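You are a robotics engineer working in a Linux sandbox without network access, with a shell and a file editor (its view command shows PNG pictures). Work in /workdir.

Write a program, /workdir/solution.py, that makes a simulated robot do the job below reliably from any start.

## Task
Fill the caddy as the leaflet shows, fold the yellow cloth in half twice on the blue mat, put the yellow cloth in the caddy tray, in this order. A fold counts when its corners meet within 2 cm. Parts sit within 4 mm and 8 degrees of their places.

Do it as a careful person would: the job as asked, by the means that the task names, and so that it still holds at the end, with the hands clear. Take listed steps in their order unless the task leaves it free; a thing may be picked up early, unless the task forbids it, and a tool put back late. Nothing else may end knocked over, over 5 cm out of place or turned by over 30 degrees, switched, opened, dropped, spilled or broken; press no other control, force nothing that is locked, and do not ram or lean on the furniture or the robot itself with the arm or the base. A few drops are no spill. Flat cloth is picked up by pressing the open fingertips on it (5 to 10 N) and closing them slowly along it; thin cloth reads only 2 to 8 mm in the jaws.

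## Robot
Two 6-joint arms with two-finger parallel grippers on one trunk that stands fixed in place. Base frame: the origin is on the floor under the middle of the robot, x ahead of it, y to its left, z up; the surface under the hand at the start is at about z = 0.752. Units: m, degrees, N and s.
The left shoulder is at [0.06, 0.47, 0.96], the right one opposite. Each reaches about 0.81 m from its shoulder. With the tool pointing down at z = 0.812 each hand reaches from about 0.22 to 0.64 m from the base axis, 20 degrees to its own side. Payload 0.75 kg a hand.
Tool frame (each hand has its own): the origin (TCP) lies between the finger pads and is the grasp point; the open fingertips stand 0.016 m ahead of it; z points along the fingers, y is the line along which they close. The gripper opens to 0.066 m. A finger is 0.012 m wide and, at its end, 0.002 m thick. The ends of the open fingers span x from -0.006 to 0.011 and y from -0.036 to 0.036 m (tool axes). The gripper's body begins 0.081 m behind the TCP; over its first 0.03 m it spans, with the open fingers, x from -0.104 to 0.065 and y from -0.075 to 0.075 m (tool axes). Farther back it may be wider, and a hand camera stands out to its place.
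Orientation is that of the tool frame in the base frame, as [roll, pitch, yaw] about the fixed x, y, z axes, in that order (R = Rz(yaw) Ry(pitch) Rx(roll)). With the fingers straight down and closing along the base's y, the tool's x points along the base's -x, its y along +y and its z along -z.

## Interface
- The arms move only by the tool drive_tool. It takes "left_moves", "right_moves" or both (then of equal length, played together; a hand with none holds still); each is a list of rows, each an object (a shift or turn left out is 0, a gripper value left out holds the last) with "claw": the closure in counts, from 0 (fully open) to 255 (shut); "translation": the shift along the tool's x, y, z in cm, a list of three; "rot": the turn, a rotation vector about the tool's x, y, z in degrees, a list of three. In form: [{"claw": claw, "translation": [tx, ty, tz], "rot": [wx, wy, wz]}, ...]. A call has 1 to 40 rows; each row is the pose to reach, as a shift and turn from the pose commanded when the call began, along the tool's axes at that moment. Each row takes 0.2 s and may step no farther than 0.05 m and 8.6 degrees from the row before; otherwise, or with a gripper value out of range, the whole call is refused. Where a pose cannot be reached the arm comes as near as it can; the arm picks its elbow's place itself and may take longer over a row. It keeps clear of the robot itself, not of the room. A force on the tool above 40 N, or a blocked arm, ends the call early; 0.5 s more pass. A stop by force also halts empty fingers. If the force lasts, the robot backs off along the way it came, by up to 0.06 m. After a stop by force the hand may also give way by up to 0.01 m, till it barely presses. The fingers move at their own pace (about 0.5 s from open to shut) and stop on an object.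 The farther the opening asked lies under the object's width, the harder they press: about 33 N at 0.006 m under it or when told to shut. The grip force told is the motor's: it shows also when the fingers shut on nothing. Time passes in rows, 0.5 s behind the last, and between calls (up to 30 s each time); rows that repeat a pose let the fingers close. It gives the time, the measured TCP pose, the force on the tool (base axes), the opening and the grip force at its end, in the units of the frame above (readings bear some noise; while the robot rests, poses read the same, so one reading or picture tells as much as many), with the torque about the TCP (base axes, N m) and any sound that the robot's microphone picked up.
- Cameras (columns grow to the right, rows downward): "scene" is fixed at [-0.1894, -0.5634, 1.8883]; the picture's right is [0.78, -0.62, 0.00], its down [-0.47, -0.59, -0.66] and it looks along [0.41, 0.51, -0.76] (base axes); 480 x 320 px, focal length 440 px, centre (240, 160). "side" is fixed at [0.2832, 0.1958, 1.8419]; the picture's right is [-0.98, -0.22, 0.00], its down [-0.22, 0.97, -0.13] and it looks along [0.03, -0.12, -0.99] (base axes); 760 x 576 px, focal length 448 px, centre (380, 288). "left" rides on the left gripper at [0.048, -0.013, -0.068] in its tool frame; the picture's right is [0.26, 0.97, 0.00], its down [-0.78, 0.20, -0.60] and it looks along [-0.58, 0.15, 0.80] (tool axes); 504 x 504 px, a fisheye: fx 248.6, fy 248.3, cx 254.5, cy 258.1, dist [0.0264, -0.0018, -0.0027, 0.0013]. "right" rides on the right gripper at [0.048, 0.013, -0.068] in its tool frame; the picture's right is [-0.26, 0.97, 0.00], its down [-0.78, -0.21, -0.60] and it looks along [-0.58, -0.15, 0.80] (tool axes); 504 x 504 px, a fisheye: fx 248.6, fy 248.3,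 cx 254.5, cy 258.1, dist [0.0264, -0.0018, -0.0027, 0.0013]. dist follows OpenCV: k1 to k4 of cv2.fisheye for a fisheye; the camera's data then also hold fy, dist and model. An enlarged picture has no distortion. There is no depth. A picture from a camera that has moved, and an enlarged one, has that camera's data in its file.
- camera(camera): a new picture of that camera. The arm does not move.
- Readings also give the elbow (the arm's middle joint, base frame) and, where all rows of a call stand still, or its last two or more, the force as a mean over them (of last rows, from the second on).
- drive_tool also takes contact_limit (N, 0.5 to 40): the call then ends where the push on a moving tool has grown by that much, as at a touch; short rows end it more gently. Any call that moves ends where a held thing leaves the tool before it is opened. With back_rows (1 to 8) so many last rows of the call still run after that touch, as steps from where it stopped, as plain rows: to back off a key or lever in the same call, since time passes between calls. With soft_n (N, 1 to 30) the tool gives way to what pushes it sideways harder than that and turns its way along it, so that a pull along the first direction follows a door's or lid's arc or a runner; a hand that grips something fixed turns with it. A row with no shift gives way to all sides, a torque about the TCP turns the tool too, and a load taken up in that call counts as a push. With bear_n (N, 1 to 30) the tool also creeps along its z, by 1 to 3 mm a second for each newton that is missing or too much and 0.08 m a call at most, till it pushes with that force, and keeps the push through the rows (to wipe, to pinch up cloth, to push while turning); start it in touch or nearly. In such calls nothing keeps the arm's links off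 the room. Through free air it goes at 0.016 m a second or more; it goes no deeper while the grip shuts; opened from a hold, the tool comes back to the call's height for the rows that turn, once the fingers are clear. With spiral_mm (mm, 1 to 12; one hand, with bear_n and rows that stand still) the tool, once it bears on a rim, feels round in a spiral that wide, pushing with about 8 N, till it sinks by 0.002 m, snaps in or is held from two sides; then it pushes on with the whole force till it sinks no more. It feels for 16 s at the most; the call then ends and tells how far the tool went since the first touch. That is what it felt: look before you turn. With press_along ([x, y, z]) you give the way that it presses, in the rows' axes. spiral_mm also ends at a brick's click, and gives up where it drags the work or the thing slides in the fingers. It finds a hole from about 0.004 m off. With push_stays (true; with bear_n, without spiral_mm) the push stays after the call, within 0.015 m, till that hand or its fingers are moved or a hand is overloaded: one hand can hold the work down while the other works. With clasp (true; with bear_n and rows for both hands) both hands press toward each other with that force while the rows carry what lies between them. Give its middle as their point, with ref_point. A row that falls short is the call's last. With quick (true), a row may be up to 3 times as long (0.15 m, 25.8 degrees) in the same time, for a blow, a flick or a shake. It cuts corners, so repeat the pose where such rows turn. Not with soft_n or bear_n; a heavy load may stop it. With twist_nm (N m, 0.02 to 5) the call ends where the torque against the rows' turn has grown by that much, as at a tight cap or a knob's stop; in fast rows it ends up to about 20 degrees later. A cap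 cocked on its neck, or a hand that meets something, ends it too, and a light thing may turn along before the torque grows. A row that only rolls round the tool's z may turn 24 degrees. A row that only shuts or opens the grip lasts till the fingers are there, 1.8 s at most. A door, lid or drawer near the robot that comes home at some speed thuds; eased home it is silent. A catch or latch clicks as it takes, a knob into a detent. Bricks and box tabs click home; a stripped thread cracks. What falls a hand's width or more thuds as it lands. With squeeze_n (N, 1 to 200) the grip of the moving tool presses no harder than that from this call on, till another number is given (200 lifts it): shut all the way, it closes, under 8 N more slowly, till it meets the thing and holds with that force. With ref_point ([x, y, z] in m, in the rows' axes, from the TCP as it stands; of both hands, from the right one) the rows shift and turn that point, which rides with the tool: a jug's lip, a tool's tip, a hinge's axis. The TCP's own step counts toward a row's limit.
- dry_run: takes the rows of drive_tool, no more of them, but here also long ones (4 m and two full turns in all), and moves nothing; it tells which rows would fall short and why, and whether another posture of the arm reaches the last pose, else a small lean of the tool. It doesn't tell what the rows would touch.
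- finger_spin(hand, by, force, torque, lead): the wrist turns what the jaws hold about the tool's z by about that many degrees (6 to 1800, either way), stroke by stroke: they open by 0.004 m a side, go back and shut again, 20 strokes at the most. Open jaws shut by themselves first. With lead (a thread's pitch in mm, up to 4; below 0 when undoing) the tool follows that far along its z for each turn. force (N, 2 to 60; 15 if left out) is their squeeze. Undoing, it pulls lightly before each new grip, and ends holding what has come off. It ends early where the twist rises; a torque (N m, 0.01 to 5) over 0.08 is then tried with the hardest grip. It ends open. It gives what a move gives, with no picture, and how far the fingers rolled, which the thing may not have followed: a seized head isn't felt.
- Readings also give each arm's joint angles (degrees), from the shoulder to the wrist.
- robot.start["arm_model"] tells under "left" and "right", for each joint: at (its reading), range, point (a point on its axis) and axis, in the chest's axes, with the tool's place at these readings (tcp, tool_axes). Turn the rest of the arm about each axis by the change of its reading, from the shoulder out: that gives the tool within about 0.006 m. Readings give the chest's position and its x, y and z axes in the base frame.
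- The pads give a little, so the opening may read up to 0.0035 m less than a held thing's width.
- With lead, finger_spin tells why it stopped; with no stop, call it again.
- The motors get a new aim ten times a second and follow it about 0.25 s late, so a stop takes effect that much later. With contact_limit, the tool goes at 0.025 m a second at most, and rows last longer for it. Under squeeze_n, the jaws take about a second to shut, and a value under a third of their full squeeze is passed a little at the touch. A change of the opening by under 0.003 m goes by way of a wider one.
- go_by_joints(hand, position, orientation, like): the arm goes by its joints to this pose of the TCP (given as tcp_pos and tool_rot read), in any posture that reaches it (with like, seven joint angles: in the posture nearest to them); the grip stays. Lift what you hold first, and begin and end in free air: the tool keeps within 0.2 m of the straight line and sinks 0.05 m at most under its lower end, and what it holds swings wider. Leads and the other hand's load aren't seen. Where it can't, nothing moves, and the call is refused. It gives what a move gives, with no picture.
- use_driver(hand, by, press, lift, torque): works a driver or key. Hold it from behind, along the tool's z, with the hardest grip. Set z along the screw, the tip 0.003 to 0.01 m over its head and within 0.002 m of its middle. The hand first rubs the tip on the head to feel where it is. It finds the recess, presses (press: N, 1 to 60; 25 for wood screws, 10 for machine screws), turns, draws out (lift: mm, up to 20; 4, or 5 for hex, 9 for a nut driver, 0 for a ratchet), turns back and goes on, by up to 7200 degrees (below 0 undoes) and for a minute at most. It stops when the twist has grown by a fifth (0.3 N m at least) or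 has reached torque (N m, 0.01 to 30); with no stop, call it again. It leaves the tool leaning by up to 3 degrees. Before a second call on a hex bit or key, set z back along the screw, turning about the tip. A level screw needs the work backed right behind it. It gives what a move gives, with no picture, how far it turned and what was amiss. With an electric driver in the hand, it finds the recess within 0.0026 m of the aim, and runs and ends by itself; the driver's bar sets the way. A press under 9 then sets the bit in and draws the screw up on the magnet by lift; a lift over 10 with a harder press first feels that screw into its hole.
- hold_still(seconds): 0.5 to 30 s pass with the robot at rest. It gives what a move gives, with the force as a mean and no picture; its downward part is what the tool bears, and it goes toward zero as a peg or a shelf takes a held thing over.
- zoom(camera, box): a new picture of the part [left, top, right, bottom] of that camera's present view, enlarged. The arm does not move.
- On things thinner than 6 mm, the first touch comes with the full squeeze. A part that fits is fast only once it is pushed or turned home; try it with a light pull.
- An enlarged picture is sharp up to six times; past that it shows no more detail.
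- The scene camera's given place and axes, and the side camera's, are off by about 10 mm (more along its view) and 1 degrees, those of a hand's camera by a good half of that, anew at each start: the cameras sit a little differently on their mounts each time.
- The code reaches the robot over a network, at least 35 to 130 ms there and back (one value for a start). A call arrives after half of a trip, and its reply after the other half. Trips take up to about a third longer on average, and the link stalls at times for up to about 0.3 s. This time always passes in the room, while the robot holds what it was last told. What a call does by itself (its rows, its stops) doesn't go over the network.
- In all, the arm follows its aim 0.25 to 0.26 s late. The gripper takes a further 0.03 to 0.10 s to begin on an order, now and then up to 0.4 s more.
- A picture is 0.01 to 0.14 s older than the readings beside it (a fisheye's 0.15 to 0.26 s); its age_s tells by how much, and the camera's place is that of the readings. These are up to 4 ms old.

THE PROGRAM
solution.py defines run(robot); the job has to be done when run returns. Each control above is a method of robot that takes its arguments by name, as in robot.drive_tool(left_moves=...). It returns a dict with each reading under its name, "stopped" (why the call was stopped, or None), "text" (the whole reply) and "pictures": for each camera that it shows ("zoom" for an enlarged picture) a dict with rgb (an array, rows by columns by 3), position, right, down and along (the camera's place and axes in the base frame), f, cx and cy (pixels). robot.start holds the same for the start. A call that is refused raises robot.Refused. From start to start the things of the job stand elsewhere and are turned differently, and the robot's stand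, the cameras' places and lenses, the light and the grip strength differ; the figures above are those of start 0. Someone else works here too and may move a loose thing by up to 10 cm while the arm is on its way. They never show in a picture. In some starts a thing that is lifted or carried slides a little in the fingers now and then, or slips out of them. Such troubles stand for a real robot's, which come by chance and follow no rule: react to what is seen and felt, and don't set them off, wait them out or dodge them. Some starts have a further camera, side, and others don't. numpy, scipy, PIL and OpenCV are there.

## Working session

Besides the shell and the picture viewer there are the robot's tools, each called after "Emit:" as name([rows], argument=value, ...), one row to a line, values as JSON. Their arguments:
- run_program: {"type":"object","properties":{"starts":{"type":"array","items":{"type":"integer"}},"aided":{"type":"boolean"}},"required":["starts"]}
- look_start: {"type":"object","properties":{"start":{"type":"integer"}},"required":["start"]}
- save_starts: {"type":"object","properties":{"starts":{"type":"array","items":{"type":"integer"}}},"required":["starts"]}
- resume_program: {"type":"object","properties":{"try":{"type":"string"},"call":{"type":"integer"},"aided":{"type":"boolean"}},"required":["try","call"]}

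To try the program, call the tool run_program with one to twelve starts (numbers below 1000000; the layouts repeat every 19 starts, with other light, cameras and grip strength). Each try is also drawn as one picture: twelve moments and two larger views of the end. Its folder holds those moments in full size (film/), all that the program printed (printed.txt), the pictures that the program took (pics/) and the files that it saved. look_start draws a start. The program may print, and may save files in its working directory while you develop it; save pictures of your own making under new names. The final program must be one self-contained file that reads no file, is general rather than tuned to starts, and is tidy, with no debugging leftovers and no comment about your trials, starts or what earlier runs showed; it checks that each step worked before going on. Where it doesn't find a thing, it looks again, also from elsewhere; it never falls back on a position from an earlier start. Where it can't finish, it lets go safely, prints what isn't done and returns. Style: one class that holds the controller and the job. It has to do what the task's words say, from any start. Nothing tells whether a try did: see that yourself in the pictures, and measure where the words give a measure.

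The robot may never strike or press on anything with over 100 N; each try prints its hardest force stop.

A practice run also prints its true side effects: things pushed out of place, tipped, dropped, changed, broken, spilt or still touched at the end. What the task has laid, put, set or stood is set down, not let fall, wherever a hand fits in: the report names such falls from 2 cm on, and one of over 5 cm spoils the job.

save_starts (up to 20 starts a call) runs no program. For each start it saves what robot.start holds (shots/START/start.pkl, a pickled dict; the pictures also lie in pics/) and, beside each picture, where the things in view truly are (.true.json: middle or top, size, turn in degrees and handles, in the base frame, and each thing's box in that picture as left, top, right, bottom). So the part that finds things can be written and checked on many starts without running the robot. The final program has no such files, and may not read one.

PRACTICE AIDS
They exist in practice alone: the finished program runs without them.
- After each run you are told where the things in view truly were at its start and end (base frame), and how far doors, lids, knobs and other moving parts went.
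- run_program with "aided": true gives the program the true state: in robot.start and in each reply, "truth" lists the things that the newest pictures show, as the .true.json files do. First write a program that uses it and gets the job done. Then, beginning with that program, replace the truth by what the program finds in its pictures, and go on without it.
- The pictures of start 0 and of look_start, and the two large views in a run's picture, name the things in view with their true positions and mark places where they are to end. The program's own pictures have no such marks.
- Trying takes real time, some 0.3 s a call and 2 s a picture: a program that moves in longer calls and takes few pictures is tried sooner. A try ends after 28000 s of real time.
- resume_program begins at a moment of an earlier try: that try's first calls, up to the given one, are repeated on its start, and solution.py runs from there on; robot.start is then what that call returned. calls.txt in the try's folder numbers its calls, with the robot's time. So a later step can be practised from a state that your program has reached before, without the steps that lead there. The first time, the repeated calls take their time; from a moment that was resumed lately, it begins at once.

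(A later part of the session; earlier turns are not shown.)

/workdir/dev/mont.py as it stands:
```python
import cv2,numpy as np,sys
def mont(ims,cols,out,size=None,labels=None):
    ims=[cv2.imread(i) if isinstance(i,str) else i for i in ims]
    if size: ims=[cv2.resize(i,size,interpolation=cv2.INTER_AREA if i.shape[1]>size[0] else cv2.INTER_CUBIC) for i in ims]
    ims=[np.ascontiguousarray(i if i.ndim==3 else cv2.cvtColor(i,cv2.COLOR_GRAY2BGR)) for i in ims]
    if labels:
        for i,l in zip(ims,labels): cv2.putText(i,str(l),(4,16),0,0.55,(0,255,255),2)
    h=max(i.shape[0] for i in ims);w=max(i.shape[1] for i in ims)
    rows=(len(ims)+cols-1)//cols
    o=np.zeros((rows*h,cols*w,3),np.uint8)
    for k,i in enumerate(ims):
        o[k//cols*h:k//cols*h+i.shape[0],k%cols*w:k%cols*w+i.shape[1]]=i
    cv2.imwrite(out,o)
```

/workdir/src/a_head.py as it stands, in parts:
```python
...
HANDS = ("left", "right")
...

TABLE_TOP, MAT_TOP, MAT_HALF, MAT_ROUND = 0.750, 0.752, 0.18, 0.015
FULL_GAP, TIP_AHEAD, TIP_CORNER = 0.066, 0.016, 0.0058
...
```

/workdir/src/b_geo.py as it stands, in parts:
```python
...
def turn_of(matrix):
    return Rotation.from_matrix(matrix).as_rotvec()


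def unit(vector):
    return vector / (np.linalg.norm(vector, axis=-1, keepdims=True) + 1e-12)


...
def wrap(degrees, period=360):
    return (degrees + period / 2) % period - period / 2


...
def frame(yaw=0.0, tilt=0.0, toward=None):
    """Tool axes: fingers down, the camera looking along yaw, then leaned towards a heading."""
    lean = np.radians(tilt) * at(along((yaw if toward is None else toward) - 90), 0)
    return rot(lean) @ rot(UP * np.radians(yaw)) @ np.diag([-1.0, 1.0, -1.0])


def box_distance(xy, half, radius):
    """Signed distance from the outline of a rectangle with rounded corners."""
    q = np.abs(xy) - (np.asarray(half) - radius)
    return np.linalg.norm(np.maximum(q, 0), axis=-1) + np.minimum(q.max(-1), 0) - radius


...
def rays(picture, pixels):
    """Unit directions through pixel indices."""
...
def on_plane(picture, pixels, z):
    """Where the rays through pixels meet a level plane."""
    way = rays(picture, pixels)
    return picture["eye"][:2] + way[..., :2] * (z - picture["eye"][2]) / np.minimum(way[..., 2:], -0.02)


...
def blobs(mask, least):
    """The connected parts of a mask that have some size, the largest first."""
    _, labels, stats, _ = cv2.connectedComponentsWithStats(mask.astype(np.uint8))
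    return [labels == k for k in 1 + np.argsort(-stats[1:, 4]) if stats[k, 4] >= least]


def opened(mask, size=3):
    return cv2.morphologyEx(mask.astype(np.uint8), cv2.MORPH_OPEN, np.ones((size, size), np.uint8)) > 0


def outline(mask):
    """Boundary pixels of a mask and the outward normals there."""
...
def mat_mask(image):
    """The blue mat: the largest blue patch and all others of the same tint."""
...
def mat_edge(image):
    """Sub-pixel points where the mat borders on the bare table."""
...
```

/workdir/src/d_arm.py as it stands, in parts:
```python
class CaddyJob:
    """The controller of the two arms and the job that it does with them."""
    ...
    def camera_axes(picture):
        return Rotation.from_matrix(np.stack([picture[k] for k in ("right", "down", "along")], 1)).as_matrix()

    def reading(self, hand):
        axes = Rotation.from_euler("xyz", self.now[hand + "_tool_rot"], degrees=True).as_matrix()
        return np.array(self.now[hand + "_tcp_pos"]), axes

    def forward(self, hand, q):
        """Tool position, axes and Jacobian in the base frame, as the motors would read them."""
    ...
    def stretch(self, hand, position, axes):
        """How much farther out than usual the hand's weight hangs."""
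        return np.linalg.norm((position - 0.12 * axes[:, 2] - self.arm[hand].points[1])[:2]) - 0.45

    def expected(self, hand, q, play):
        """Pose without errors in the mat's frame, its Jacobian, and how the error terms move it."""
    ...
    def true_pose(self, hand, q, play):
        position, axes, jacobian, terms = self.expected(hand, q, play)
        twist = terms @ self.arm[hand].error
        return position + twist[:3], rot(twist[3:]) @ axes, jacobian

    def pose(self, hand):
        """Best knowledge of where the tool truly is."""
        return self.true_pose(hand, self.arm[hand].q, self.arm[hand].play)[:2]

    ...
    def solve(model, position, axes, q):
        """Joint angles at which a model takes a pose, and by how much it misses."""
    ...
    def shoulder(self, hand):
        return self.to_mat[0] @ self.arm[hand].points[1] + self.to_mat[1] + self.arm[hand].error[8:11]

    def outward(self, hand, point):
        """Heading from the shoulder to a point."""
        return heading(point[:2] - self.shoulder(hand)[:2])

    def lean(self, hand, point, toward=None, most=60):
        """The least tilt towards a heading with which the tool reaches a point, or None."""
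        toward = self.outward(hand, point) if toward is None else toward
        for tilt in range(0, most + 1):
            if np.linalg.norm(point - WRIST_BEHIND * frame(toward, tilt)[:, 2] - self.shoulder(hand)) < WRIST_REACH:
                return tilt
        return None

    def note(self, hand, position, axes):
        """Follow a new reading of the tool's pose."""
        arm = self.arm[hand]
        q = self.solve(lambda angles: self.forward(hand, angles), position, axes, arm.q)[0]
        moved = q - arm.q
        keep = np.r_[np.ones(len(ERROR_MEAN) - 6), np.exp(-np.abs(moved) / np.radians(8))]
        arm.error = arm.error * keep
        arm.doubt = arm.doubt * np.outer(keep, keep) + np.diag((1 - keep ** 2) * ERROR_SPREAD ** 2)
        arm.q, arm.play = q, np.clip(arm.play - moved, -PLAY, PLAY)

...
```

```bash
cd /workdir; python3 - <<'E'
s=open('src/d_arm.py').read()
i=s.index('    def note(self')
s=s[:i]+'''    def note(self, hand, position, axes, guess):
        """Follow a new reading of the tool's pose."""
        arm = self.arm[hand]
        q = self.solve(lambda angles: self.forward(hand, angles), position, axes, guess)[0]
        moved = q - arm.q
        keep = np.r_[np.ones(len(ERROR_MEAN) - 6), np.exp(-np.abs(moved) / np.radians(8))]
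        arm.error = arm.error * keep
        arm.doubt = arm.doubt * np.outer(keep, keep) + np.diag((1 - keep ** 2) * ERROR_SPREAD ** 2)
        arm.q, arm.play = q, np.clip(arm.play - moved, -PLAY, PLAY)

    def take(self, reply):
        self.now = reply
        for hand in HANDS:
            self.note(hand, *self.reading(hand), np.radians(reply[hand + "_joint angles"])[JOINTS])

    def gap(self, hand):
        return self.now[hand + "_finger_gap"]

    # Motion

    def aim(self, hand, q, slack):
        """The pose to command so that the joints come to rest at q against sag and friction."""
        sag = np.radians([0, -1.1 - 3.5 * self.stretch(hand, *self.forward(hand, q)[:2]), -0.3, 0, -0.2, 0])
        return self.forward(hand, q + sag + slack)[:2]

    def joint_path(self, hand, poses):
        """Joint angles and friction slack for each of a row of true poses."""
        arm = self.arm[hand]
        q, slack, play, steps = arm.q, arm.slack, arm.play, []
        for position, axes in poses:
            goal, miss = self.solve(lambda angles: self.true_pose(hand, angles, play), position, axes, q)
            if miss > 0.002 or (goal < arm.limits[:, 0] + 0.02).any() or (goal > arm.limits[:, 1] - 0.02).any():
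                raise RuntimeError(f"the {hand} hand cannot reach {np.round(position, 3)}")
            taken_up = np.clip(play - 4 * (goal - q), -PLAY, PLAY)
            goal = goal - (taken_up - play) * np.r_[arm.error[17], 0, 0, 0, 0, arm.error[18]]
            slack = np.clip(np.clip(slack, -FRICTION, FRICTION) + 8 * (goal - q), -FRICTION, FRICTION)
            q, play = goal, taken_up
            steps.append((q, slack))
        return steps

    def spaced(self, paths, pace):
        """Poses along straight lines through the hands' way points, one per row, eased at the ends."""
        points = {hand: [self.pose(hand)] + list(path) for hand, path in paths.items()}
        costs = np.max([[max(np.linalg.norm(b[0] - a[0]) / pace,
                             np.degrees(np.linalg.norm(turn_of(b[1] @ a[1].T))) / min(6.5, 220 * pace), 1e-6)
                         for a, b in zip(path, path[1:])] for path in points.values()], 0)
        weights = np.ones(int(costs.sum()) + 2)
        weights[[0, -1]] = 0.5
        marks = np.interp(np.cumsum(weights) / weights.sum() * costs.sum(), np.r_[0, np.cumsum(costs)],
                          np.arange(len(costs) + 1))
        result = {hand: [] for hand in paths}
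        for hand, path in points.items():
            for mark in marks:
                k = min(int(mark), len(costs) - 1)
                (a, first), (b, second), share = path[k], path[k + 1], mark - k
                result[hand].append((a + share * (b - a), rot(share * turn_of(second @ first.T)) @ first))
        return result

    def drive(self, poses, gaps=None, **options):
        """One call through rows of true poses, with an opening for each row; tells if it ran to its end."""
        plans, moves = {}, {}
        for hand, row_poses in poses.items():
            arm = self.arm[hand]
            steps = self.joint_path(hand, row_poses)
            origin, axes = self.aim(hand, arm.q, arm.slack)
            aims = [self.aim(hand, q, slack) for q, slack in steps]
            rows = [{"translation": (100 * axes.T @ (p - origin)).tolist(),
                     "rot": np.degrees(turn_of(axes.T @ r)).tolist()} for p, r in aims]
            for row, gap in zip(rows, (gaps or {}).get(hand, [])):
                row["claw"] = int(round(255 * np.clip(1 - gap / FULL_GAP, 0, 1)))
            plans[hand], moves[hand + "_moves"] = (arm.q, *steps[-1]), rows
        self.take(self.robot.drive_tool(**moves, **options))
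        for hand, (before, goal, slack) in plans.items():
            arm = self.arm[hand]
            sliding = np.abs(arm.q - before) > np.radians(0.15)
            arm.slack = np.where(sliding | bool(self.now["stopped"]), slack,
                                 np.clip(goal + slack - arm.q, -FRICTION, FRICTION))
        return not self.now["stopped"]

    def follow(self, paths, pace=0.035, rest=0, gap=None, **options):
        """Move one or both hands through way points; pace is the length of a row."""
        poses = {hand: rows + rows[-1:] * rest for hand, rows in self.spaced(paths, pace).items()}
        for first in range(0, len(next(iter(poses.values()))), 40):
            part = {hand: rows[first:first + 40] for hand, rows in poses.items()}
            gaps = None if gap is None else {hand: [gap] * len(rows) for hand, rows in part.items()}
            if not self.drive(part, gaps, **options):
                return False
        return True

    def move(self, hand, position, axes=None, **options):
        return self.follow({hand: [(position, self.pose(hand)[1] if axes is None else axes)]}, **options)

    def settle(self, goals, within=0.001, tries=3):
        """Correct what friction has left between the hands and their goals."""
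        for _ in range(tries):
            off = {hand: [goal] for hand, goal in goals.items()
                   if np.linalg.norm(self.pose(hand)[0] - goal[0]) > within
                   or np.linalg.norm(turn_of(self.pose(hand)[1] @ goal[1].T)) > 10 * within}
            if not off:
                return
            self.follow(off, pace=0.01, rest=1)

    def jaws(self, hands, gap, rows=1, **options):
        """Take the fingers to an opening over so many rows, with the arms still."""
        moves = {hand + "_moves": [{"claw": int(round(255 * np.clip(1 - g / FULL_GAP, 0, 1)))}
                                   for g in np.linspace(self.gap(hand), gap, rows + 1)[1:]] for hand in hands}
        self.take(self.robot.drive_tool(**moves, **options))

    def pressed(self, hand):
        """Allow for the way by which the command lies beyond a surface that the tool presses on."""
        arm = self.arm[hand]
        down = np.linalg.solve(self.forward(hand, arm.q)[2], np.r_[-UP, 0, 0, 0])
        arm.slack = np.clip(0.01 * 8 * down, -FRICTION, FRICTION) + down * max(self.now[hand + "_force"][2], 0) / 900

    # Seeing

    def snap(self, camera, box=None):
        if box is None:
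            picture = dict(self.robot.camera(camera=camera)["pictures"][camera])
        else:
            picture = dict(self.robot.zoom(camera=camera, box=[int(round(b)) for b in box])["pictures"]["zoom"])
        picture.update(image=cv2.GaussianBlur(picture["rgb"].astype(np.float32), (0, 0), 0.8), camera=camera,
                       eye=np.array(picture["position"]), axes=self.camera_axes(picture))
        if camera in HANDS:
            arm = self.arm[camera]
            axes = picture["axes"] @ arm.eye_axes.T
            self.note(camera, picture["eye"] - axes @ arm.eye_read, axes, arm.q)
            picture["gap"] = self.gap(camera)
            self.place_eye(picture, *self.pose(camera))
        return picture

    def place_eye(self, picture, position, axes):
        arm = self.arm[picture["camera"]]
        picture.update(eye=position + axes @ arm.eye, axes=axes @ arm.eye_axes, tool=(position, axes))

    def look(self, hand, box=None):
        """A picture from a hand whose pose has been corrected by the mat's edges in it."""
        picture = self.snap(hand, box)
        self.learn_pose(picture)
        return picture

    def learn_pose(self, picture):
        """Kalman update of an arm's pose error from the mat's edges."""
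        hand, edge = picture["camera"], mat_edge(picture["image"])
        arm = self.arm[hand]
        picture["edge_fit"] = 0.0
        if len(edge) < 60:
            return
        edge = edge[::len(edge) // 250 + 1]
        position, axes, _, terms = self.expected(hand, arm.q, arm.play)
        prior = terms @ arm.error
        spread = terms @ arm.doubt @ terms.T + np.diag([3e-4] * 3 + [1e-3] * 3) ** 2
        root = np.linalg.cholesky(spread)
        seen = rays(picture, edge) @ picture["axes"]

        def misfit(x):
            twist = prior + root @ x
            self.place_eye(picture, position + twist[:3], rot(twist[3:]) @ axes)
            way = seen @ picture["axes"].T
            steep = np.maximum(-way[:, 2], 0.05)
            reach = (picture["eye"][2] - MAT_TOP) / steep
            off = box_distance(picture["eye"][:2] + way[:, :2] * reach[:, None], MAT_HALF, MAT_ROUND)
            return off / reach * np.sqrt(steep) * 250

        x, weight = np.zeros(6), np.sqrt(12 / len(edge)) / 0.15
        for scale in (30, 8, 2, 0.6):
            def residuals(y):
                off = misfit(y)
                return np.r_[weight * np.sign(off) * scale * np.sqrt(np.log1p((off / scale) ** 2)), y]
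            fit = least_squares(residuals, x, method="lm", max_nfev=120)
            x = fit.x
        picture["edge_fit"] = np.mean(np.abs(misfit(x)) < 0.8)
        picture["surprise"] = np.linalg.norm(x)
        if picture["edge_fit"] < 0.6 or picture["surprise"] > 9:
            picture["edge_fit"] = 0.0
            misfit(np.zeros(6))
            return
        gain = arm.doubt @ terms.T @ np.linalg.inv(spread)
        left_over = root @ np.linalg.inv(fit.jac.T @ fit.jac) @ root.T
        arm.error = arm.error + gain @ root @ x
        arm.doubt = arm.doubt - gain @ (spread - left_over) @ gain.T

    def learn_eye(self, hand):
        """Find the hand camera's true place from the two fingertips as seen against the mat."""
        arm = self.arm[hand]
        picture = self.snap(hand, [105, 100, 405, 400])
        image = picture["image"]
        mat = np.median(image[mat_mask(image)], 0)
        dark = opened((image[..., 2] < 0.66 * mat[2]) & (image[..., 2] - image[..., 0] < 0.45 * (mat[2] - mat[0]))
                      & (image[..., 0] < image[..., 2] + 6))
        rows, columns = np.nonzero(sum(blobs(dark, 4000), np.zeros(dark.shape)))
        way = rays(picture, np.c_[columns, rows]) @ picture["tool"][1]
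        slope = way[:, :2] / way[:, 2:]
        ahead = np.array([TIP_CORNER, 0, TIP_AHEAD]) - arm.eye_read
        across = slope[:, 1] - ahead[1] / ahead[2]
        tips = []
        for side in (-1, 1):
            near = slope[(side * across > 0) & (slope[:, 0] < -0.15)]
            if not len(near):
                return False
            tips.append(near[np.argmax(near[:, 0] - side * near[:, 1])])
        depth = (self.gap(hand) + 0.0002) / (tips[1][1] - tips[0][1])
        eye = np.array([TIP_CORNER, 0, TIP_AHEAD]) - depth * np.r_[np.mean(tips, 0), 1]
        if np.linalg.norm(eye - arm.eye_read) > 0.035 or abs(tips[1][0] - tips[0][0]) > 0.04:
            return False
        arm.eye = eye
        return True

'''
open('src/d_arm.py','w').write(s)
E
cat > src/e_setup.py <<'E'
    # Getting ready

    def locate_mat(self, picture):
        """Put the origin at the middle of the mat, roughly, as a picture shows it."""
        mask = mat_mask(picture["image"])
        if mask.sum() < 600:
            return False
        xy = on_plane(picture, outline(mask)[0], MAT_TOP)
        middle, size, angle = cv2.minAreaRect(xy.astype(np.float32))
        if min(size) < 1.4 * MAT_HALF or max(size) > 2.7 * MAT_HALF:
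            return False
        turn = rot(-UP * np.radians(wrap(angle, 90)))
        self.to_mat = (turn @ self.to_mat[0], turn @ (self.to_mat[1] - at(middle, 0)))
        return True

    def park_pose(self, hand):
        return at(self.shoulder(hand)[:2] + [0.3, -0.08 * SIDE[hand]], 1.03), frame(-15 * SIDE[hand])

    def park(self, *hands):
        """Take hands up and back to their own sides."""
        self.follow({hand: [(at(self.pose(hand)[0], max(self.pose(hand)[0][2], 0.93)), self.pose(hand)[1]),
                            self.park_pose(hand)] for hand in hands})

    def get_ready(self):
        """Find the mat and calibrate both hands over it."""
        self.park(*HANDS)
        fixed = [name for name in ("side", "scene") if name in self.robot.start["pictures"]]
        if not any(self.locate_mat(self.snap(name)) for name in fixed):
            for hand in HANDS:
                self.move(hand, at(self.shoulder(hand)[:2] + [0.33, -0.33 * SIDE[hand]], 1.06), frame(), rest=2)
                found = self.locate_mat(self.snap(hand))
                self.park(hand)
                if found:
                    break
            else:
                raise RuntimeError("the blue mat was not found")
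        for hand in ("right", "left"):
            side = SIDE[hand]
            for x, y, z, yaw in ((-0.09, -0.04, 0.93, 0), (-0.06, 0, 0.91, -20), (-0.1, 0.03, 0.92, -40)):
                spot = np.array([x, y if hand == "right" else y + 0.06, z])
                self.move(hand, spot, frame(side * yaw, self.lean(hand, spot), self.outward(hand, spot)), rest=2)
                if self.learn_eye(hand):
                    break
            else:
                raise RuntimeError(f"the {hand} fingertips were not found in the hand's camera")
            self.look(hand)
            if hand == "right":
                self.park(hand)

E
cat > dev/dbg.py <<'E'

import pickle, os, time, traceback
np.set_printoptions(precision=4, suppress=True, linewidth=200)
OUT = open('out.txt', 'w')
def say(*a): print(*a, file=OUT, flush=True)
def mm(v): return np.round(np.asarray(v) * 1000, 1)
class Dbg(CaddyJob):
    n = 0; pics = []; truth = None
    def snap(self, camera, box=None):
        p = super().snap(camera, box)
        p['q'] = self.arm[camera].q.copy() if camera in HANDS else None
        p['play'] = self.arm[camera].play.copy() if camera in HANDS else None
        p['n'] = len(self.pics); p['t'] = self.now['time_s']; self.pics.append(p)
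        return p
    def take(self, reply):
        super().take(reply)
        if reply.get('truth'): self.truth = {**(self.truth or {}), **{t['name']: t for t in reply['truth']}}
        if reply.get('stopped'): say('   stopped', reply['time_s'], reply['stopped'][:90])
    def learn_pose(self, p):
        a = self.pose(p['camera']); super().learn_pose(p); b = self.pose(p['camera'])
        say('   look', p['n'], p['camera'], 'fit %.2f sur %.1f' % (p['edge_fit'], p.get('surprise', 0)), 'd', mm(b[0] - a[0]), np.degrees(turn_of(b[1] @ a[1].T)).round(2))
    def origin(self): return at(self.truth['blue mat']['top'], 0)
    def show(self, h, tag=''):
        r = self.now; say(tag, 't', r['time_s'], h, mm(self.pose(h)[0]), 'F', r[h + '_force'], 'gap', r[h + '_finger_gap'], r[h + '_gripper_force'])
    def top(self, c=(0, 0), half=0.27, cam='side', z=0.76):
        p = self.fixed[cam]; P = at(c, z); P = self.to_mat[0].T @ (P - self.to_mat[1])
        d = P - p['position']; z = d @ p['along']; u = p['f'] * (d @ p['right']) / z + p['cx']; v = p['f'] * (d @ p['down']) / z + p['cy']; k = p['f'] * half / z
        H, W = p['rgb'].shape[:2]
        return self.snap(cam, [max(0, u - k), max(0, v - k), min(W, u + k), min(H, v + k)])
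    def checkpoint(self, name):
        self.take(self.robot.hold_still(seconds=0.5))
        d = {k: v for k, v in self.__dict__.items() if k not in ('robot', 'now')}
        pickle.dump(d, open(f'ck_{name}.pkl', 'wb')); say('CHECKPOINT', name, self.now['time_s'])
    @classmethod
    def begin(cls, robot, ck=None):
        if ck is None:
            j = cls(robot); j.fixed = {k: v for k, v in robot.start['pictures'].items() if k not in HANDS}; return j
        j = cls.__new__(cls); j.__dict__.update(pickle.load(open(ck, 'rb'))); j.robot = robot; j.take(robot.start); return j
    def dump(self):
        pickle.dump(dict(pics=[{k: v for k, v in p.items() if k != 'image'} for p in self.pics], arm=self.arm, to_mat=self.to_mat, truth=self.truth), open('log.pkl', 'wb'))
def run(robot):
    j = Dbg.begin(robot, globals().get('CK'))
    try: experiment(j)
    except Exception: say(traceback.format_exc()); print('EXC')
    j.dump()
E
cat > dev/build.sh <<'E'
#!/bin/bash
# usage: build.sh experiment.py
cd /workdir; cat $(ls src/*.py | grep -v z_run) dev/dbg.py $1 > solution.py; python3 -m py_compile solution.py
E
chmod +x dev/build.sh
cat > dev/e5.py <<'E'
def experiment(j):
    t=time.process_time();j.get_ready();say('cpu',time.process_time()-t,j.to_mat)
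    rng=np.random.default_rng(0)
    for h in('left','right'):
        sg=SIDE[h];say(h,'eye',mm(j.arm[h].eye))
        for x,y,z,yaw in [(-.12,.26,.97,-60),(-.02,.3,.95,-90),(-.12,.06,.95,0),(-.14,-.03,.86,-45),(-.14,-.02,.84,-90),(-.02,.08,.84,0),(.1,.1,.84,-30),(.06,.0,.86,-45),(.06,.22,.88,-90),(.06,.22,.88,-135),(-.07,.12,1.05,-30),(-.14,.1,.83,0),(-.14,.09,.83,0),(-.14,.085,.83,0),(-.14,.09,.83,0),(-.14,.1,.83,0),(-.13,.1,.83,0),(-.13,.1,.84,0)]:
            p=np.array([x,sg*(y+.04)-.04,z]);R=frame(sg*yaw,j.lean(h,p),j.outward(h,p))
            j.move(h,p,R,rest=1);e1=j.pose(h)[0]-p;t=j.now['time_s'];j.settle({h:(p,R)})
            say(h,p,'miss',mm(e1),'->',mm(j.pose(h)[0]-p),np.degrees(turn_of(j.pose(h)[1]@R.T)).round(1),'%.1f'%(j.now['time_s']-t));j.look(h)
        a=j.arm[h];say('err',np.degrees(a.error[:8]).round(1),mm(a.error[8:11]),np.degrees(a.error[11:14]).round(1),mm(a.error[14:17]),a.error[17:19].round(2))
        j.park(h)
E
dev/build.sh dev/e5.py
```

```text
(no output)
```

Emit:
run_program(starts=[3,9,25])

```text
start 3: the program ran to its end; ended at 190 s after 149 calls; force stops 0; side effects: none; picture: runs/008_start3/film.png
truly, at the start (base frame, m): screen mist bottle middle [0.319, 0.275, 0.806], turned 108.0 degrees; dusting brush middle [0.279, 0.461, 0.796], turned -12.0 degrees; swab box middle [0.307, 0.341, 0.79], turned 126.0 degrees; lens pen middle [0.364, 0.424, 0.796], turned -70.0 degrees; dropper bottle middle [0.374, 0.321, 0.793], turned -69.0 degrees; yellow cloth middle [0.585, 0.385, 0.767], its own corners [[0.476, 0.425, 0.757], [0.505, 0.346, 0.751], [0.647, 0.308, 0.751], [0.627, 0.471, 0.769]], 32% lying open; blue mat top [0.47, 0.04, 0.752], turned -90.0 degrees; caddy tray top [0.405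, -0.27, 0.754], turned -90.0 degrees; cleaning caddy middle [0.433, -0.27, 0.767], turned -90.0 degrees
truly, at the end (base frame, m): screen mist bottle middle [0.319, 0.275, 0.806], turned 108.0 degrees; dusting brush middle [0.279, 0.461, 0.796], turned -12.0 degrees; swab box middle [0.307, 0.341, 0.79], turned 126.0 degrees; lens pen middle [0.364, 0.424, 0.796], turned -70.0 degrees; dropper bottle middle [0.374, 0.321, 0.793], turned -69.0 degrees; yellow cloth middle [0.585, 0.385, 0.767], its own corners [[0.476, 0.425, 0.757], [0.505, 0.346, 0.751], [0.647, 0.308, 0.751], [0.627, 0.471, 0.769]], 32% lying open; blue mat top [0.47, 0.04, 0.752], turned -90.0 degrees; caddy tray top [0.405, -0.27, 0.754], turned -90.0 degrees; cleaning caddy middle [0.433, -0.27, 0.767], turned -90.0 degrees

start 9: the program ran to its end; ended at 213 s after 163 calls; force stops 0; side effects: none; picture: runs/008_start9/film.png
truly, at the start (base frame, m): screen mist bottle middle [0.329, 0.314, 0.806], turned 25.0 degrees; dusting brush middle [0.288, 0.4, 0.796], turned -148.0 degrees; swab box middle [0.272, 0.264, 0.79], turned 23.0 degrees; lens pen middle [0.276, 0.343, 0.796], turned -79.0 degrees; dropper bottle middle [0.355, 0.259, 0.793], turned 159.0 degrees; yellow cloth middle [0.568, 0.346, 0.768], its own corners [[0.46, 0.405, 0.753], [0.487, 0.303, 0.751], [0.605, 0.237, 0.751], [0.634, 0.371, 0.788]], 29% lying open; blue mat top [0.47, 0.04, 0.752], turned -90.0 degrees; caddy tray top [0.405, -0.27, 0.754], turned -90.0 degrees; cleaning caddy middle [0.433, -0.27, 0.767], turned -90.0 degrees
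truly, at the end (base frame, m): screen mist bottle middle [0.329, 0.314, 0.806], turned 25.0 degrees; dusting brush middle [0.288, 0.4, 0.796], turned -148.0 degrees; swab box middle [0.272, 0.264, 0.79], turned 23.0 degrees; lens pen middle [0.276, 0.343, 0.796], turned -79.0 degrees; dropper bottle middle [0.355, 0.259, 0.793], turned 159.0 degrees; yellow cloth middle [0.568, 0.346, 0.768], its own corners [[0.46, 0.405, 0.753], [0.487, 0.303, 0.751], [0.605, 0.237, 0.751], [0.634, 0.371, 0.788]], 29% lying open; blue mat top [0.47, 0.04, 0.752], turned -90.0 degrees; caddy tray top [0.405, -0.27, 0.754], turned -90.0 degrees; cleaning caddy middle [0.433, -0.27, 0.767], turned -90.0 degrees

start 25: the program ran to its end; ended at 163 s after 132 calls; force stops 0; side effects: none; picture: runs/008_start25/film.png
truly, at the start (base frame, m): screen mist bottle middle [0.436, 0.314, 0.806], turned 14.0 degrees; dusting brush middle [0.35, 0.345, 0.796], turned 71.0 degrees; swab box middle [0.427, 0.429, 0.79], turned -172.0 degrees; lens pen middle [0.49, 0.274, 0.796], turned -92.0 degrees; dropper bottle middle [0.278, 0.436, 0.793], turned -10.0 degrees; yellow cloth middle [0.563, 0.367, 0.765], its own corners [[0.469, 0.422, 0.751], [0.485, 0.323, 0.751], [0.628, 0.254, 0.751], [0.522, 0.437, 0.754]], 27% lying open; blue mat top [0.47, 0.04, 0.752], turned -90.0 degrees; caddy tray top [0.405, -0.27, 0.754], turned -90.0 degrees; cleaning caddy middle [0.433, -0.27, 0.767], turned -90.0 degrees
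truly, at the end (base frame, m): screen mist bottle middle [0.436, 0.314, 0.806], turned 14.0 degrees; dusting brush middle [0.35, 0.345, 0.796], turned 71.0 degrees; swab box middle [0.427, 0.429, 0.79], turned -172.0 degrees; lens pen middle [0.49, 0.274, 0.796], turned -92.0 degrees; dropper bottle middle [0.278, 0.436, 0.793], turned -10.0 degrees; yellow cloth middle [0.563, 0.367, 0.765], its own corners [[0.469, 0.422, 0.751], [0.485, 0.323, 0.751], [0.628, 0.254, 0.751], [0.522, 0.437, 0.754]], 27% lying open; blue mat top [0.47, 0.04, 0.752], turned -90.0 degrees; caddy tray top [0.405, -0.27, 0.754], turned -90.0 degrees; cleaning caddy middle [0.433, -0.27, 0.767], turned -90.0 degrees
```

```bash
cd /workdir; cat $(ls -d runs/*_start3 | tail -1)/out.txt | paste - - | sed 's/  */ /g' | cut -c1-220;  for s in 9 25; do grep -v "miss\|look" $(ls -d runs/*_start$s | tail -1)/out.txt; done
```

```text
 look 2 right fit 1.00 sur 1.0 d [ 6.9 -5. 7.4] [ 0.38 -0.13 2.42]	 look 4 left fit 1.00 sur 0.8 d [ 7.3 -2.2 6. ] [ 0.36 -0.95 -1.34]
cpu 0.43718376400000003 (array([[ 0.9999, 0.0117, 0. ],	 [-0.0117, 0.9999, 0. ],
 [ 0. , 0. , 1. ]]), array([-0.4805, -0.0315, 0. ]))	left eye [ 48.7 -15. -58.9]
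left [-0.12 0.26 0.97] miss [-1.1 0.4 -1.1] -> [ 0.7 -0.7 0.1] [-0. 0.1 -0.4] 2.5	 look 5 left fit 0.90 sur 3.6 d [ 1. -1.7 -5.3] [ 1.25 0.53 -0.78]
left [-0.02 0.3 0.95] miss [ 0.8 0.9 -1. ] -> [ 1.4 -0.3 1.4] [-0.2 -0.4 0.1] 3.8	 look 6 left fit 0.94 sur 1.9 d [-1.5 0.9 -2.2] [ 0.37 0.17 -0.13]
left [-0.12 0.06 0.95] miss [0.2 0.9 0.1] -> [0.2 0.9 0.1] [ 0.2 0. -0.4] 0.0	 look 7 left fit 1.00 sur 1.5 d [ 0.4 -1. 0.5] [-0.3 -0.04 0.15]
left [-0.14 -0.03 0.86] miss [ 1. -0.8 1.7] -> [0.5 0.2 0.4] [0. 0.1 0.1] 1.3	 look 8 left fit 1.00 sur 5.6 d [4.5 5. 1.4] [ 0.63 0.08 -0.39]
left [-0.14 -0.02 0.84] miss [ 0.2 0. -4. ] -> [-1.3 -1.5 1.3] [ 0. 0.2 -0.5] 3.8	 look 9 left fit 1.00 sur 5.8 d [ 0.3 4. -0.3] [ 0.31 -0.27 -0.53]
left [-0.02 0.08 0.84] miss [-0.9 -0.9 0.7] -> [-0.3 0.4 -0.5] [ 0.2 0. -0.1] 2.5	 look 10 left fit 1.00 sur 5.0 d [2.1 3.5 1.7] [-0.44 -0. 0.31]
left [0.1 0.1 0.84] miss [-0.1 -2.6 -0.8] -> [ 1.1 1.2 -0.3] [ 0.4 -0.2 -0.1] 3.7	 look 11 left fit 1.00 sur 2.9 d [-2.7 3.3 -1.5] [0.18 0.32 0.24]
left [0.06 0. 0.86] miss [ 0. -3.4 3.7] -> [-1.1 -1.2 0.8] [-0.1 -0.1 -0.2] 3.7	 look 12 left fit 1.00 sur 2.5 d [ 2. 0.9 -0.2] [0.31 0.23 0.02]
left [0.06 0.22 0.88] miss [ 2.5 -3.2 2.3] -> [-0.1 -0.3 0.4] [-0.1 -0.3 -0.3] 1.2	 look 13 left fit 1.00 sur 3.8 d [-1.5 -1.2 -0.9] [ 0.43 0.29 -0.13]
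left [0.06 0.22 0.88] miss [ 1.2 0.9 -0.9] -> [-0.5 -0.4 0.2] [-0.2 0. -0. ] 2.6	 look 14 left fit 0.99 sur 5.5 d [-2.1 -4.5 -0.5] [ 0.14 -0.24 -0.42]
left [-0.07 0.12 1.05] miss [4.2 1. 1.9] -> [-0.4 0.1 0. ] [-0.1 0.1 -0.1] 3.7	 look 15 left fit 1.00 sur 4.0 d [-1.7 1.2 0.4] [-0.14 0.23 0.51]
left [-0.14 0.1 0.83] miss [ 2.7 -1.6 0.5] -> [-0.3 0.6 -0.5] [-0. -0. 0.] 1.3	 look 16 left fit 1.00 sur 4.1 d [ 4.5 -3. 1.5] [-0.66 -0.4 -0.1 ]
left [-0.14 0.09 0.83] miss [ 0.2 2.3 -0.7] -> [ 0.2 -0.5 -0.4] [-0. -0. -0.] 2.4	 look 17 left fit 1.00 sur 2.4 d [1.2 0. 0.5] [-0.16 -0.07 -0.14]
left [-0.14 0.085 0.83 ] miss [-0.2 0.9 -1.5] -> [-0.3 1.2 0.2] [0.3 0.1 0.2] 3.8	 look 18 left fit 1.00 sur 1.7 d [0.9 0.3 0.4] [-0.11 -0.03 0.19]
left [-0.14 0.09 0.83] miss [ 0.3 0.6 -1.6] -> [-0.8 0.1 -0.2] [-0.1 0.1 -0. ] 1.2	 look 19 left fit 1.00 sur 3.0 d [ 0.7 -0. 0.3] [-0.08 -0.06 -0.6 ]
left [-0.14 0.1 0.83] miss [-0.9 -0.8 -0.5] -> [-0.4 0.1 0.2] [-0. -0. -0.1] 1.2	 look 20 left fit 1.00 sur 2.3 d [1.8 0.9 0.3] [-0.08 -0.03 0.3 ]
left [-0.13 0.1 0.83] miss [-0.1 0.3 0.6] -> [-0.8 0.1 0.1] [ 0.3 -0.1 -0.3] 2.4	 look 21 left fit 1.00 sur 1.6 d [-0.4 -1. 0.3] [-0.11 -0.04 -0.25]
left [-0.13 0.1 0.84] miss [-0. -0.9 -2. ] -> [-0.5 0.5 -0.1] [0.1 0.1 0.1] 3.7	 look 22 left fit 1.00 sur 2.1 d [1.6 0.2 0.5] [-0.15 -0.16 0.15]
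err [ 0. -1.8 0.8 -1.5 -0.1 -1.2 -5.3 4.8] [ 14.5 -11.6 -6.7] [ 1.3 1.5 -0.4] [ 2.2 1.4 -6.1] [0.29 0.21]	right eye [ 50.3 13.6 -67.1]
right [-0.12 -0.34 0.97] miss [ 1.6 3.3 -5. ] -> [-0.1 -1. 2.3] [ 0.1 -0.3 -0.4] 3.7	 look 23 right fit 0.99 sur 2.4 d [-0.2 3.6 -5.3] [-0.06 -0.39 -0.34]
right [-0.02 -0.38 0.95] miss [-3.4 1.6 -3. ] -> [0.6 1. 1.3] [ 0.4 -0.2 -0.3] 3.7	 look 24 right fit 1.00 sur 2.3 d [ 1.8 0.4 -1. ] [ 0.3 -0.06 0.72]
right [-0.12 -0.14 0.95] miss [-0. -0.4 0.6] -> [-0. -0.4 0.6] [-0.2 -0. 0. ] 0.0	 look 25 right fit 1.00 sur 1.0 d [-1.2 1.4 -0.2] [-0.03 0.07 -0.06]
right [-0.14 -0.05 0.86] miss [2.6 0.2 2.5] -> [ 0.3 -0.8 0.5] [ 0. 0.1 -0.2] 1.2	 look 26 right fit 0.99 sur 4.4 d [ 3.7 -4.2 3.1] [-0.11 0.05 0.48]
right [-0.14 -0.06 0.84] miss [-2.4 0.2 -2.5] -> [-0.3 -0.8 0.2] [-0.1 0.1 0.3] 1.2	 look 27 right fit 1.00 sur 4.0 d [ 6.5 -4.6 0.7] [ 0.15 -0.03 -0.15]
right [-0.02 -0.16 0.84] miss [-1.8 1. 0.1] -> [ 1.8 0.4 -0.1] [-0. -0.4 -0.1] 3.6	 look 28 right fit 1.00 sur 1.9 d [-1.9 -0.6 -1.4] [-0.19 0.23 -0.1 ]
right [ 0.1 -0.18 0.84] miss [-1.8 -1.8 0.1] -> [0.3 0.7 0.2] [0.1 0.1 0.4] 1.3	 look 29 right fit 0.99 sur 1.5 d [-1.2 -1.5 -2.2] [-0.11 0.2 -0.06]
right [ 0.06 -0.08 0.86] miss [-2. 1.6 -3.2] -> [0.3 0.8 4. ] [ 0.2 -0.3 0.4] 3.8	 look 30 right fit 1.00 sur 1.5 d [ 0.4 -2.1 0.2] [ 0.02 -0.17 -0.15]
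right [ 0.06 -0.3 0.88] miss [ 0.2 0.9 -3.2] -> [-0.9 0.9 -0.8] [ 0.2 0.2 -0.1] 3.7	 look 31 right fit 1.00 sur 1.9 d [-0.8 1.9 0.4] [ 0.14 -0.24 0.2 ]
right [ 0.06 -0.3 0.88] miss [-0.2 -0.3 -0.1] -> [-0.2 -0.3 -0.1] [ 0.2 -0.1 0. ] 0.0	 look 32 right fit 1.00 sur 2.5 d [-0.4 -0.3 0.1] [ 0.11 0.01 -0.11]
right [-0.07 -0.2 1.05] miss [ 0.1 0.2 -1.3] -> [ 0.2 -0.3 -0. ] [0.1 0.1 0.1] 2.5	 look 33 right fit 0.99 sur 1.9 d [-0.6 -1. -1.2] [-0.28 0.14 -0.05]
right [-0.14 -0.18 0.83] miss [-0.6 2.1 0.1] -> [ 0.7 -0.2 -0.4] [0.1 0.3 0.1] 3.8	 look 34 right fit 1.00 sur 2.5 d [2.3 2.1 0.7] [ 0.12 -0.2 -0.05]
right [-0.14 -0.17 0.83] miss [ 0.3 0.2 -0.7] -> [ 0.3 0.2 -0.7] [-0.3 0. 0.1] 0.0	 look 35 right fit 1.00 sur 1.0 d [0.2 0.1 0.2] [-0.03 -0.03 -0.09]
right [-0.14 -0.165 0.83 ] miss [ 0. -0.1 0.4] -> [ 0. -0.1 0.4] [ 0.1 -0.1 0. ] 0.0	 look 36 right fit 1.00 sur 0.9 d [ 0.1 -0. 0. ] [-0.04 -0.01 -0.02]
right [-0.14 -0.17 0.83] miss [ 0. 0.5 -0.7] -> [ 0. 0.5 -0.7] [-0.1 -0. -0.1] 0.0	 look 37 right fit 1.00 sur 0.8 d [ 0.2 -0.1 0.1] [-0.02 -0.02 -0. ]
right [-0.14 -0.18 0.83] miss [-0.6 -1.1 1.3] -> [ 0.5 -0.3 -0.8] [-0.1 -0.2 -0.1] 3.7	 look 38 right fit 1.00 sur 0.9 d [0.2 0.3 0.2] [ 0.01 -0.04 -0.03]
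right [-0.13 -0.18 0.83] miss [-0.9 0.8 0.2] -> [0.5 0.3 0.2] [-0.1 0.1 -0. ] 1.2	 look 39 right fit 1.00 sur 1.0 d [-0.2 0.4 0.3] [ 0. -0.03 -0.01]
right [-0.13 -0.18 0.84] miss [ 0.6 -0.2 1. ] -> [ 1.1 -0.8 -0.2] [-0. -0.2 -0.1] 3.7	 look 40 right fit 1.00 sur 0.7 d [ 0.1 -0.1 0. ] [-0.03 -0.01 -0.1 ]
err [ 0. 0.1 0.8 0.3 -0.5 -2. -4.9 5.3] [20. -4.5 -9.1] [ 0.1 -0.3 0.7] [-0.1 0.9 -6.1] [0.09 0.09]	
cpu 0.485598196 (array([[ 1.    ,  0.0058,  0.    ],
       [-0.0058,  1.    ,  0.    ],
       [ 0.    ,  0.    ,  1.    ]]), array([-0.4789, -0.0626,  0.    ]))
left eye [ 48.7 -15.1 -74.1]
err [-0.   0.2 -0.4 -0.3 -1.6  0.6 -4.2  4.5] [  0.7  17.9 -10.5] [-0.1  0.2  0.3] [ 0.7  0.9 -7.3] [0.1  0.16]
right eye [ 43.2  12.4 -69.5]
err [ 0.1  0.4  1.1 -3.5 -2.9  1.2 -2.6  3. ] [  9.9  30.2 -12.3] [-0.2 -0.7  1.6] [  1.2   0.1 -11.6] [0.23 0.09]
cpu 0.441239294 (array([[ 0.9999, -0.0102,  0.    ],
       [ 0.0102,  0.9999,  0.    ],
       [ 0.    ,  0.    ,  1.    ]]), array([-0.4487, -0.038 ,  0.    ]))
left eye [ 51.3 -14.1 -64.7]
err [ 0.   0.2  0.2  1.2 -1.7  2.1 -4.1  4.1] [-18.6  -3.3  -9.8] [-0.2  0.1 -0.3] [ 0.5 -0.  -8.6] [0.24 0.21]
right eye [ 41.1   7.  -60.3]
err [ 0.   0.9  0.9 -2.1 -2.1  2.2 -3.5  3.7] [-26.    3.4 -11.7] [ 0.4 -0.8  0.2] [  1.4   0.2 -11.2] [0.17 0.05]
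```

```bash
cd /workdir; cat > dev/lib.py <<'E'
import sys,glob,pickle,os
sys.path.insert(0,'/workdir/dev')
from mont import mont
exec(''.join(open(f).read() for f in sorted(glob.glob('/workdir/src/*.py'))))
np.set_printoptions(precision=2,suppress=True,linewidth=200)
def last(s): return sorted(glob.glob(f'/workdir/runs/*_start{s}'))[-1]
def load(d):
    if isinstance(d,int): d=last(d)
    L=pickle.load(open(d+'/log.pkl','rb'))
    for p in L['pics']: p['image']=cv2.GaussianBlur(p['rgb'].astype(np.float32),(0,0),0.8)
    j=CaddyJob.__new__(CaddyJob);j.arm=L['arm'];j.to_mat=L['to_mat'];j.pics=L['pics'];j.truth=L['truth']
    return j
def bgr(p,g=0.8): return np.ascontiguousarray((255*(p['rgb'][...,::-1]/255.)**g).astype('uint8'))
E
cat > dev/a5.py <<'E'
from lib import *
D=[]
for d in sorted(glob.glob('runs/008*')):
    j=load(d)
    for h in HANDS:
        V=[]
        for p in j.pics:
            if p['camera']!=h or p.get('model')!='fisheye': continue
            e=mat_edge(p['image']);seen=rays(p,e)@p['axes'];t0,R0=p['tool']
            def mis(x):
                j.place_eye(p,t0+x[:3],rot(x[3:])@R0);w=seen@p['axes'].T;st=np.maximum(-w[:,2],.05);re=(p['eye'][2]-MAT_TOP)/st
                return np.r_[box_distance(p['eye'][:2]+w[:,:2]*re[:,None],MAT_HALF,MAT_ROUND)/re*np.sqrt(st)*250*np.sqrt(12/len(e))/.15,x[:3]/.02,x[3:]/.05]
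            o=least_squares(mis,np.zeros(6),loss='cauchy',f_scale=.5);mis(o.x);t,R=p['tool']
            pos,ax,J,_=j.expected(h,p['q'],p['play'])
            V.append(dict(y=np.r_[t-pos,turn_of(R@ax.T)],C=np.linalg.inv(o.jac.T@o.jac),J=J,q=p['q'],play=p['play'],ax=ax,pos=pos,sh=j.to_mat[0]@j.arm[h].points[1]+j.to_mat[1],h=h))
        D.append(V)
pickle.dump(D,open('v/pnp.pkl','wb'))
E
python3 dev/a5.py; cat > dev/a6.py <<'E'
from lib import *
from scipy.optimize import minimize
D=pickle.load(open('v/pnp.pkl','rb'))
Z=np.zeros((3,3));d=np.radians(1)
def groups(v):
    J=v['J'];q=v['q'];lever=v['pos']-v['sh'];ax=v['ax'];w=v['pos']-.2*ax[:,2]
    G={}
    r=np.linalg.norm((v['pos']-.12*ax[:,2]-v['sh'])[:2])
    rad=unit(at((w-v['sh'])[:2],0));up=rad*np.sin(q[1]+.2)+UP*np.cos(q[1]+.2);el=v['sh']+.306*up;fo=unit(w-el)
    for k in range(6): G['q%d'%k]=J[:,[k]]*d
    G['basexy']=np.r_[np.eye(3),Z][:,:2]*.01;G['basez']=np.r_[np.eye(3),Z][:,2:]*.001
    B=np.r_[np.cross(np.eye(3),lever).T,np.eye(3)]*d;G['tilt']=B[:,:2]
    T=np.r_[ax,Z]*.001;G['toolxy']=T[:,:2];G['toolz']=T[:,2:];G['toolrot']=np.r_[Z,ax][:,:2]*d
    G['up']=np.r_[up,0,0,0][:,None]*.001;G['fo']=np.r_[fo,0,0,0][:,None]*.001;G['rad']=np.r_[rad,0,0,0][:,None]*.001
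    G['tan']=np.r_[np.cross(UP,rad),0,0,0][:,None]*.001*SIDE[v['h']]
    G['roll']=np.r_[np.cross(rad,lever),rad][:,None]*d
    G['sag1']=J[:,[1]]*(r-.45)*d*5;G['sag2']=J[:,[2]]*np.linalg.norm((v['pos']-.12*ax[:,2]-el)[:2])*d*5
    G['sag4']=J[:,[4]]*(np.cross(ax[:,2],-UP)@J[3:,4])*d
    for k in(0,5): G['play%d'%k]=J[:,[k]]*v['play'][k]
    for k in (0,1,2,4,5): G['ecc%d'%k]=J[:,[k]]*np.array([np.sin(q[k]),np.cos(q[k])])*d
    return G
names=list(groups(D[0][0]));sz=[groups(D[0][0])[n].shape[1] for n in names]
PH=[np.concatenate([np.concatenate(list(groups(v).values()),1) for v in V]) for V in D];Y=[np.concatenate([v['y'] for v in V]) for V in D]
from scipy.linalg import block_diag,cho_factor,cho_solve
idx=np.repeat(np.arange(len(names)),sz);one=[i for i in range(len(idx)) if sz[idx[i]]==1]
def nll(z,ret=False):
    s=np.exp(z[:len(names)])[idx];e=np.exp(z[len(names):]);tot=0;A=np.zeros((len(one),len(one)));b=np.zeros(len(one));st=[]
    for V,P,y in zip(D,PH,Y):
        N=block_diag(*[v['C']+v['J']@np.diag((e[:6]*d)**2)@v['J'].T+np.diag([e[6]*1e-3]*3+[e[7]*d]*3)**2 for v in V])
        c=cho_factor(N+(P*s*s)@P.T);Po=P[:,one];A+=Po.T@cho_solve(c,Po);b+=Po.T@cho_solve(c,y);tot+=y@cho_solve(c,y)/2+np.log(np.diag(c[0])).sum()
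    A+=np.eye(len(one))/25;m=np.linalg.solve(A,b);tot+=-b@m/2+np.linalg.slogdet(A)[1]/2
    if ret: return dict(zip([names[idx[i]] for i in one],zip(m.round(2).tolist(),np.sqrt(np.diag(np.linalg.inv(A))).round(2).tolist())))
    return tot
z=np.r_[np.zeros(len(names)),np.log([.1]*6+[.5,.05])]
o=minimize(nll,z,method='L-BFGS-B',bounds=[(-5,3)]*len(z),options=dict(maxiter=40));m=nll(o.x,True)
print(o.fun);print('; '.join(f"{n} sd{np.exp(s):.2f} {m.get(n,'')}" for n,s in zip(names,o.x)));print('noise',np.exp(o.x[len(names):]))
E
OMP_NUM_THREADS=1 python3 dev/a6.py
```

```text
-4387.787010296396
q0 sd0.64 (0.35, 0.26); q1 sd0.19 (-0.02, 0.12); q2 sd0.47 (-0.47, 0.24); q3 sd1.88 (-1.09, 0.76); q4 sd0.94 (-0.66, 0.38); q5 sd1.76 (0.39, 0.71); basexy sd1.89 ; basez sd0.11 (-6.25, 0.85); tilt sd0.23 ; toolxy sd1.21 ; toolz sd0.97 (-4.72, 0.75); toolrot sd0.33 ; up sd0.10 (-7.2, 0.23); fo sd0.46 (-6.5, 0.41); rad sd0.04 (-2.54, 0.55); tan sd0.04 (0.39, 0.27); roll sd0.01 (-0.01, 0.02); sag1 sd0.01 (-0.04, 0.04); sag2 sd0.01 (0.07, 0.09); sag4 sd0.02 (-0.08, 0.1); play0 sd0.01 (0.01, 0.01); play5 sd0.01 (0.0, 0.01); ecc0 sd0.01 ; ecc1 sd0.06 ; ecc2 sd0.01 ; ecc4 sd0.02 ; ecc5 sd0.03 
noise [0.01 0.01 0.02 0.03 0.03 0.01 0.04 0.01]
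```

```bash
cd /workdir; sed -i 's/0.750, 0.752, 0.18, 0.015/0.750, 0.752, 0.184, 0.015/' src/a_head.py; python3 dev/a5.py; OMP_NUM_THREADS=1 python3 dev/a6.py; cat > dev/t.py <<'E'
from lib import *
j=load(3);P=[]
D=pickle.load(open('v/pnp.pkl','rb'))
for h,V in zip(HANDS,D[2:4]):
  for p,v in zip([p for p in j.pics if p['camera']==h and p.get('model')=='fisheye'],V):
    j.place_eye(p,v['pos']+v['y'][:3],rot(v['y'][3:])@v['ax']);P.append(on_plane(p,mat_edge(p['image']),MAT_TOP))
P=np.concatenate(P);P=P[np.abs(P).min(1)>.16]
for r in(.008,.01,.012,.014,.016,.018,.02): print(r,np.median(np.abs(box_distance(P,.184,r)))*1e3,np.percentile(np.abs(box_distance(P,.184,r)),85)*1e3)
E
python3 dev/t.py
```

```text
-4377.856635944937
q0 sd0.65 (0.36, 0.26); q1 sd0.19 (-0.07, 0.12); q2 sd0.50 (-0.41, 0.25); q3 sd1.88 (-1.08, 0.76); q4 sd0.94 (-0.65, 0.39); q5 sd1.75 (0.39, 0.71); basexy sd1.56 ; basez sd0.07 (-2.1, 0.87); tilt sd0.24 ; toolxy sd1.95 ; toolz sd0.94 (-2.07, 0.75); toolrot sd0.33 ; up sd0.08 (-0.57, 0.23); fo sd0.43 (-0.07, 0.41); rad sd0.03 (-2.41, 0.56); tan sd0.03 (0.38, 0.27); roll sd0.01 (-0.01, 0.02); sag1 sd0.01 (-0.03, 0.04); sag2 sd0.01 (0.05, 0.09); sag4 sd0.02 (-0.09, 0.1); play0 sd0.01 (0.01, 0.01); play5 sd0.01 (0.0, 0.01); ecc0 sd0.01 ; ecc1 sd0.06 ; ecc2 sd0.01 ; ecc4 sd0.02 ; ecc5 sd0.03 
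noise [0.01 0.01 0.02 0.03 0.03 0.01 0.05 0.01]
0.008 0.29346840868293284 2.401437027440872
0.01 0.2934684086829311 1.8622464950377773
0.012 0.2892181367428748 1.2000316646295948
0.014 0.21392420425822395 0.5497074321932632
0.016 0.1437913316887484 0.40575560598012694
0.018 0.3634702643325171 1.0628564342892732
0.02 0.7413286884368677 1.8396546856902969
```

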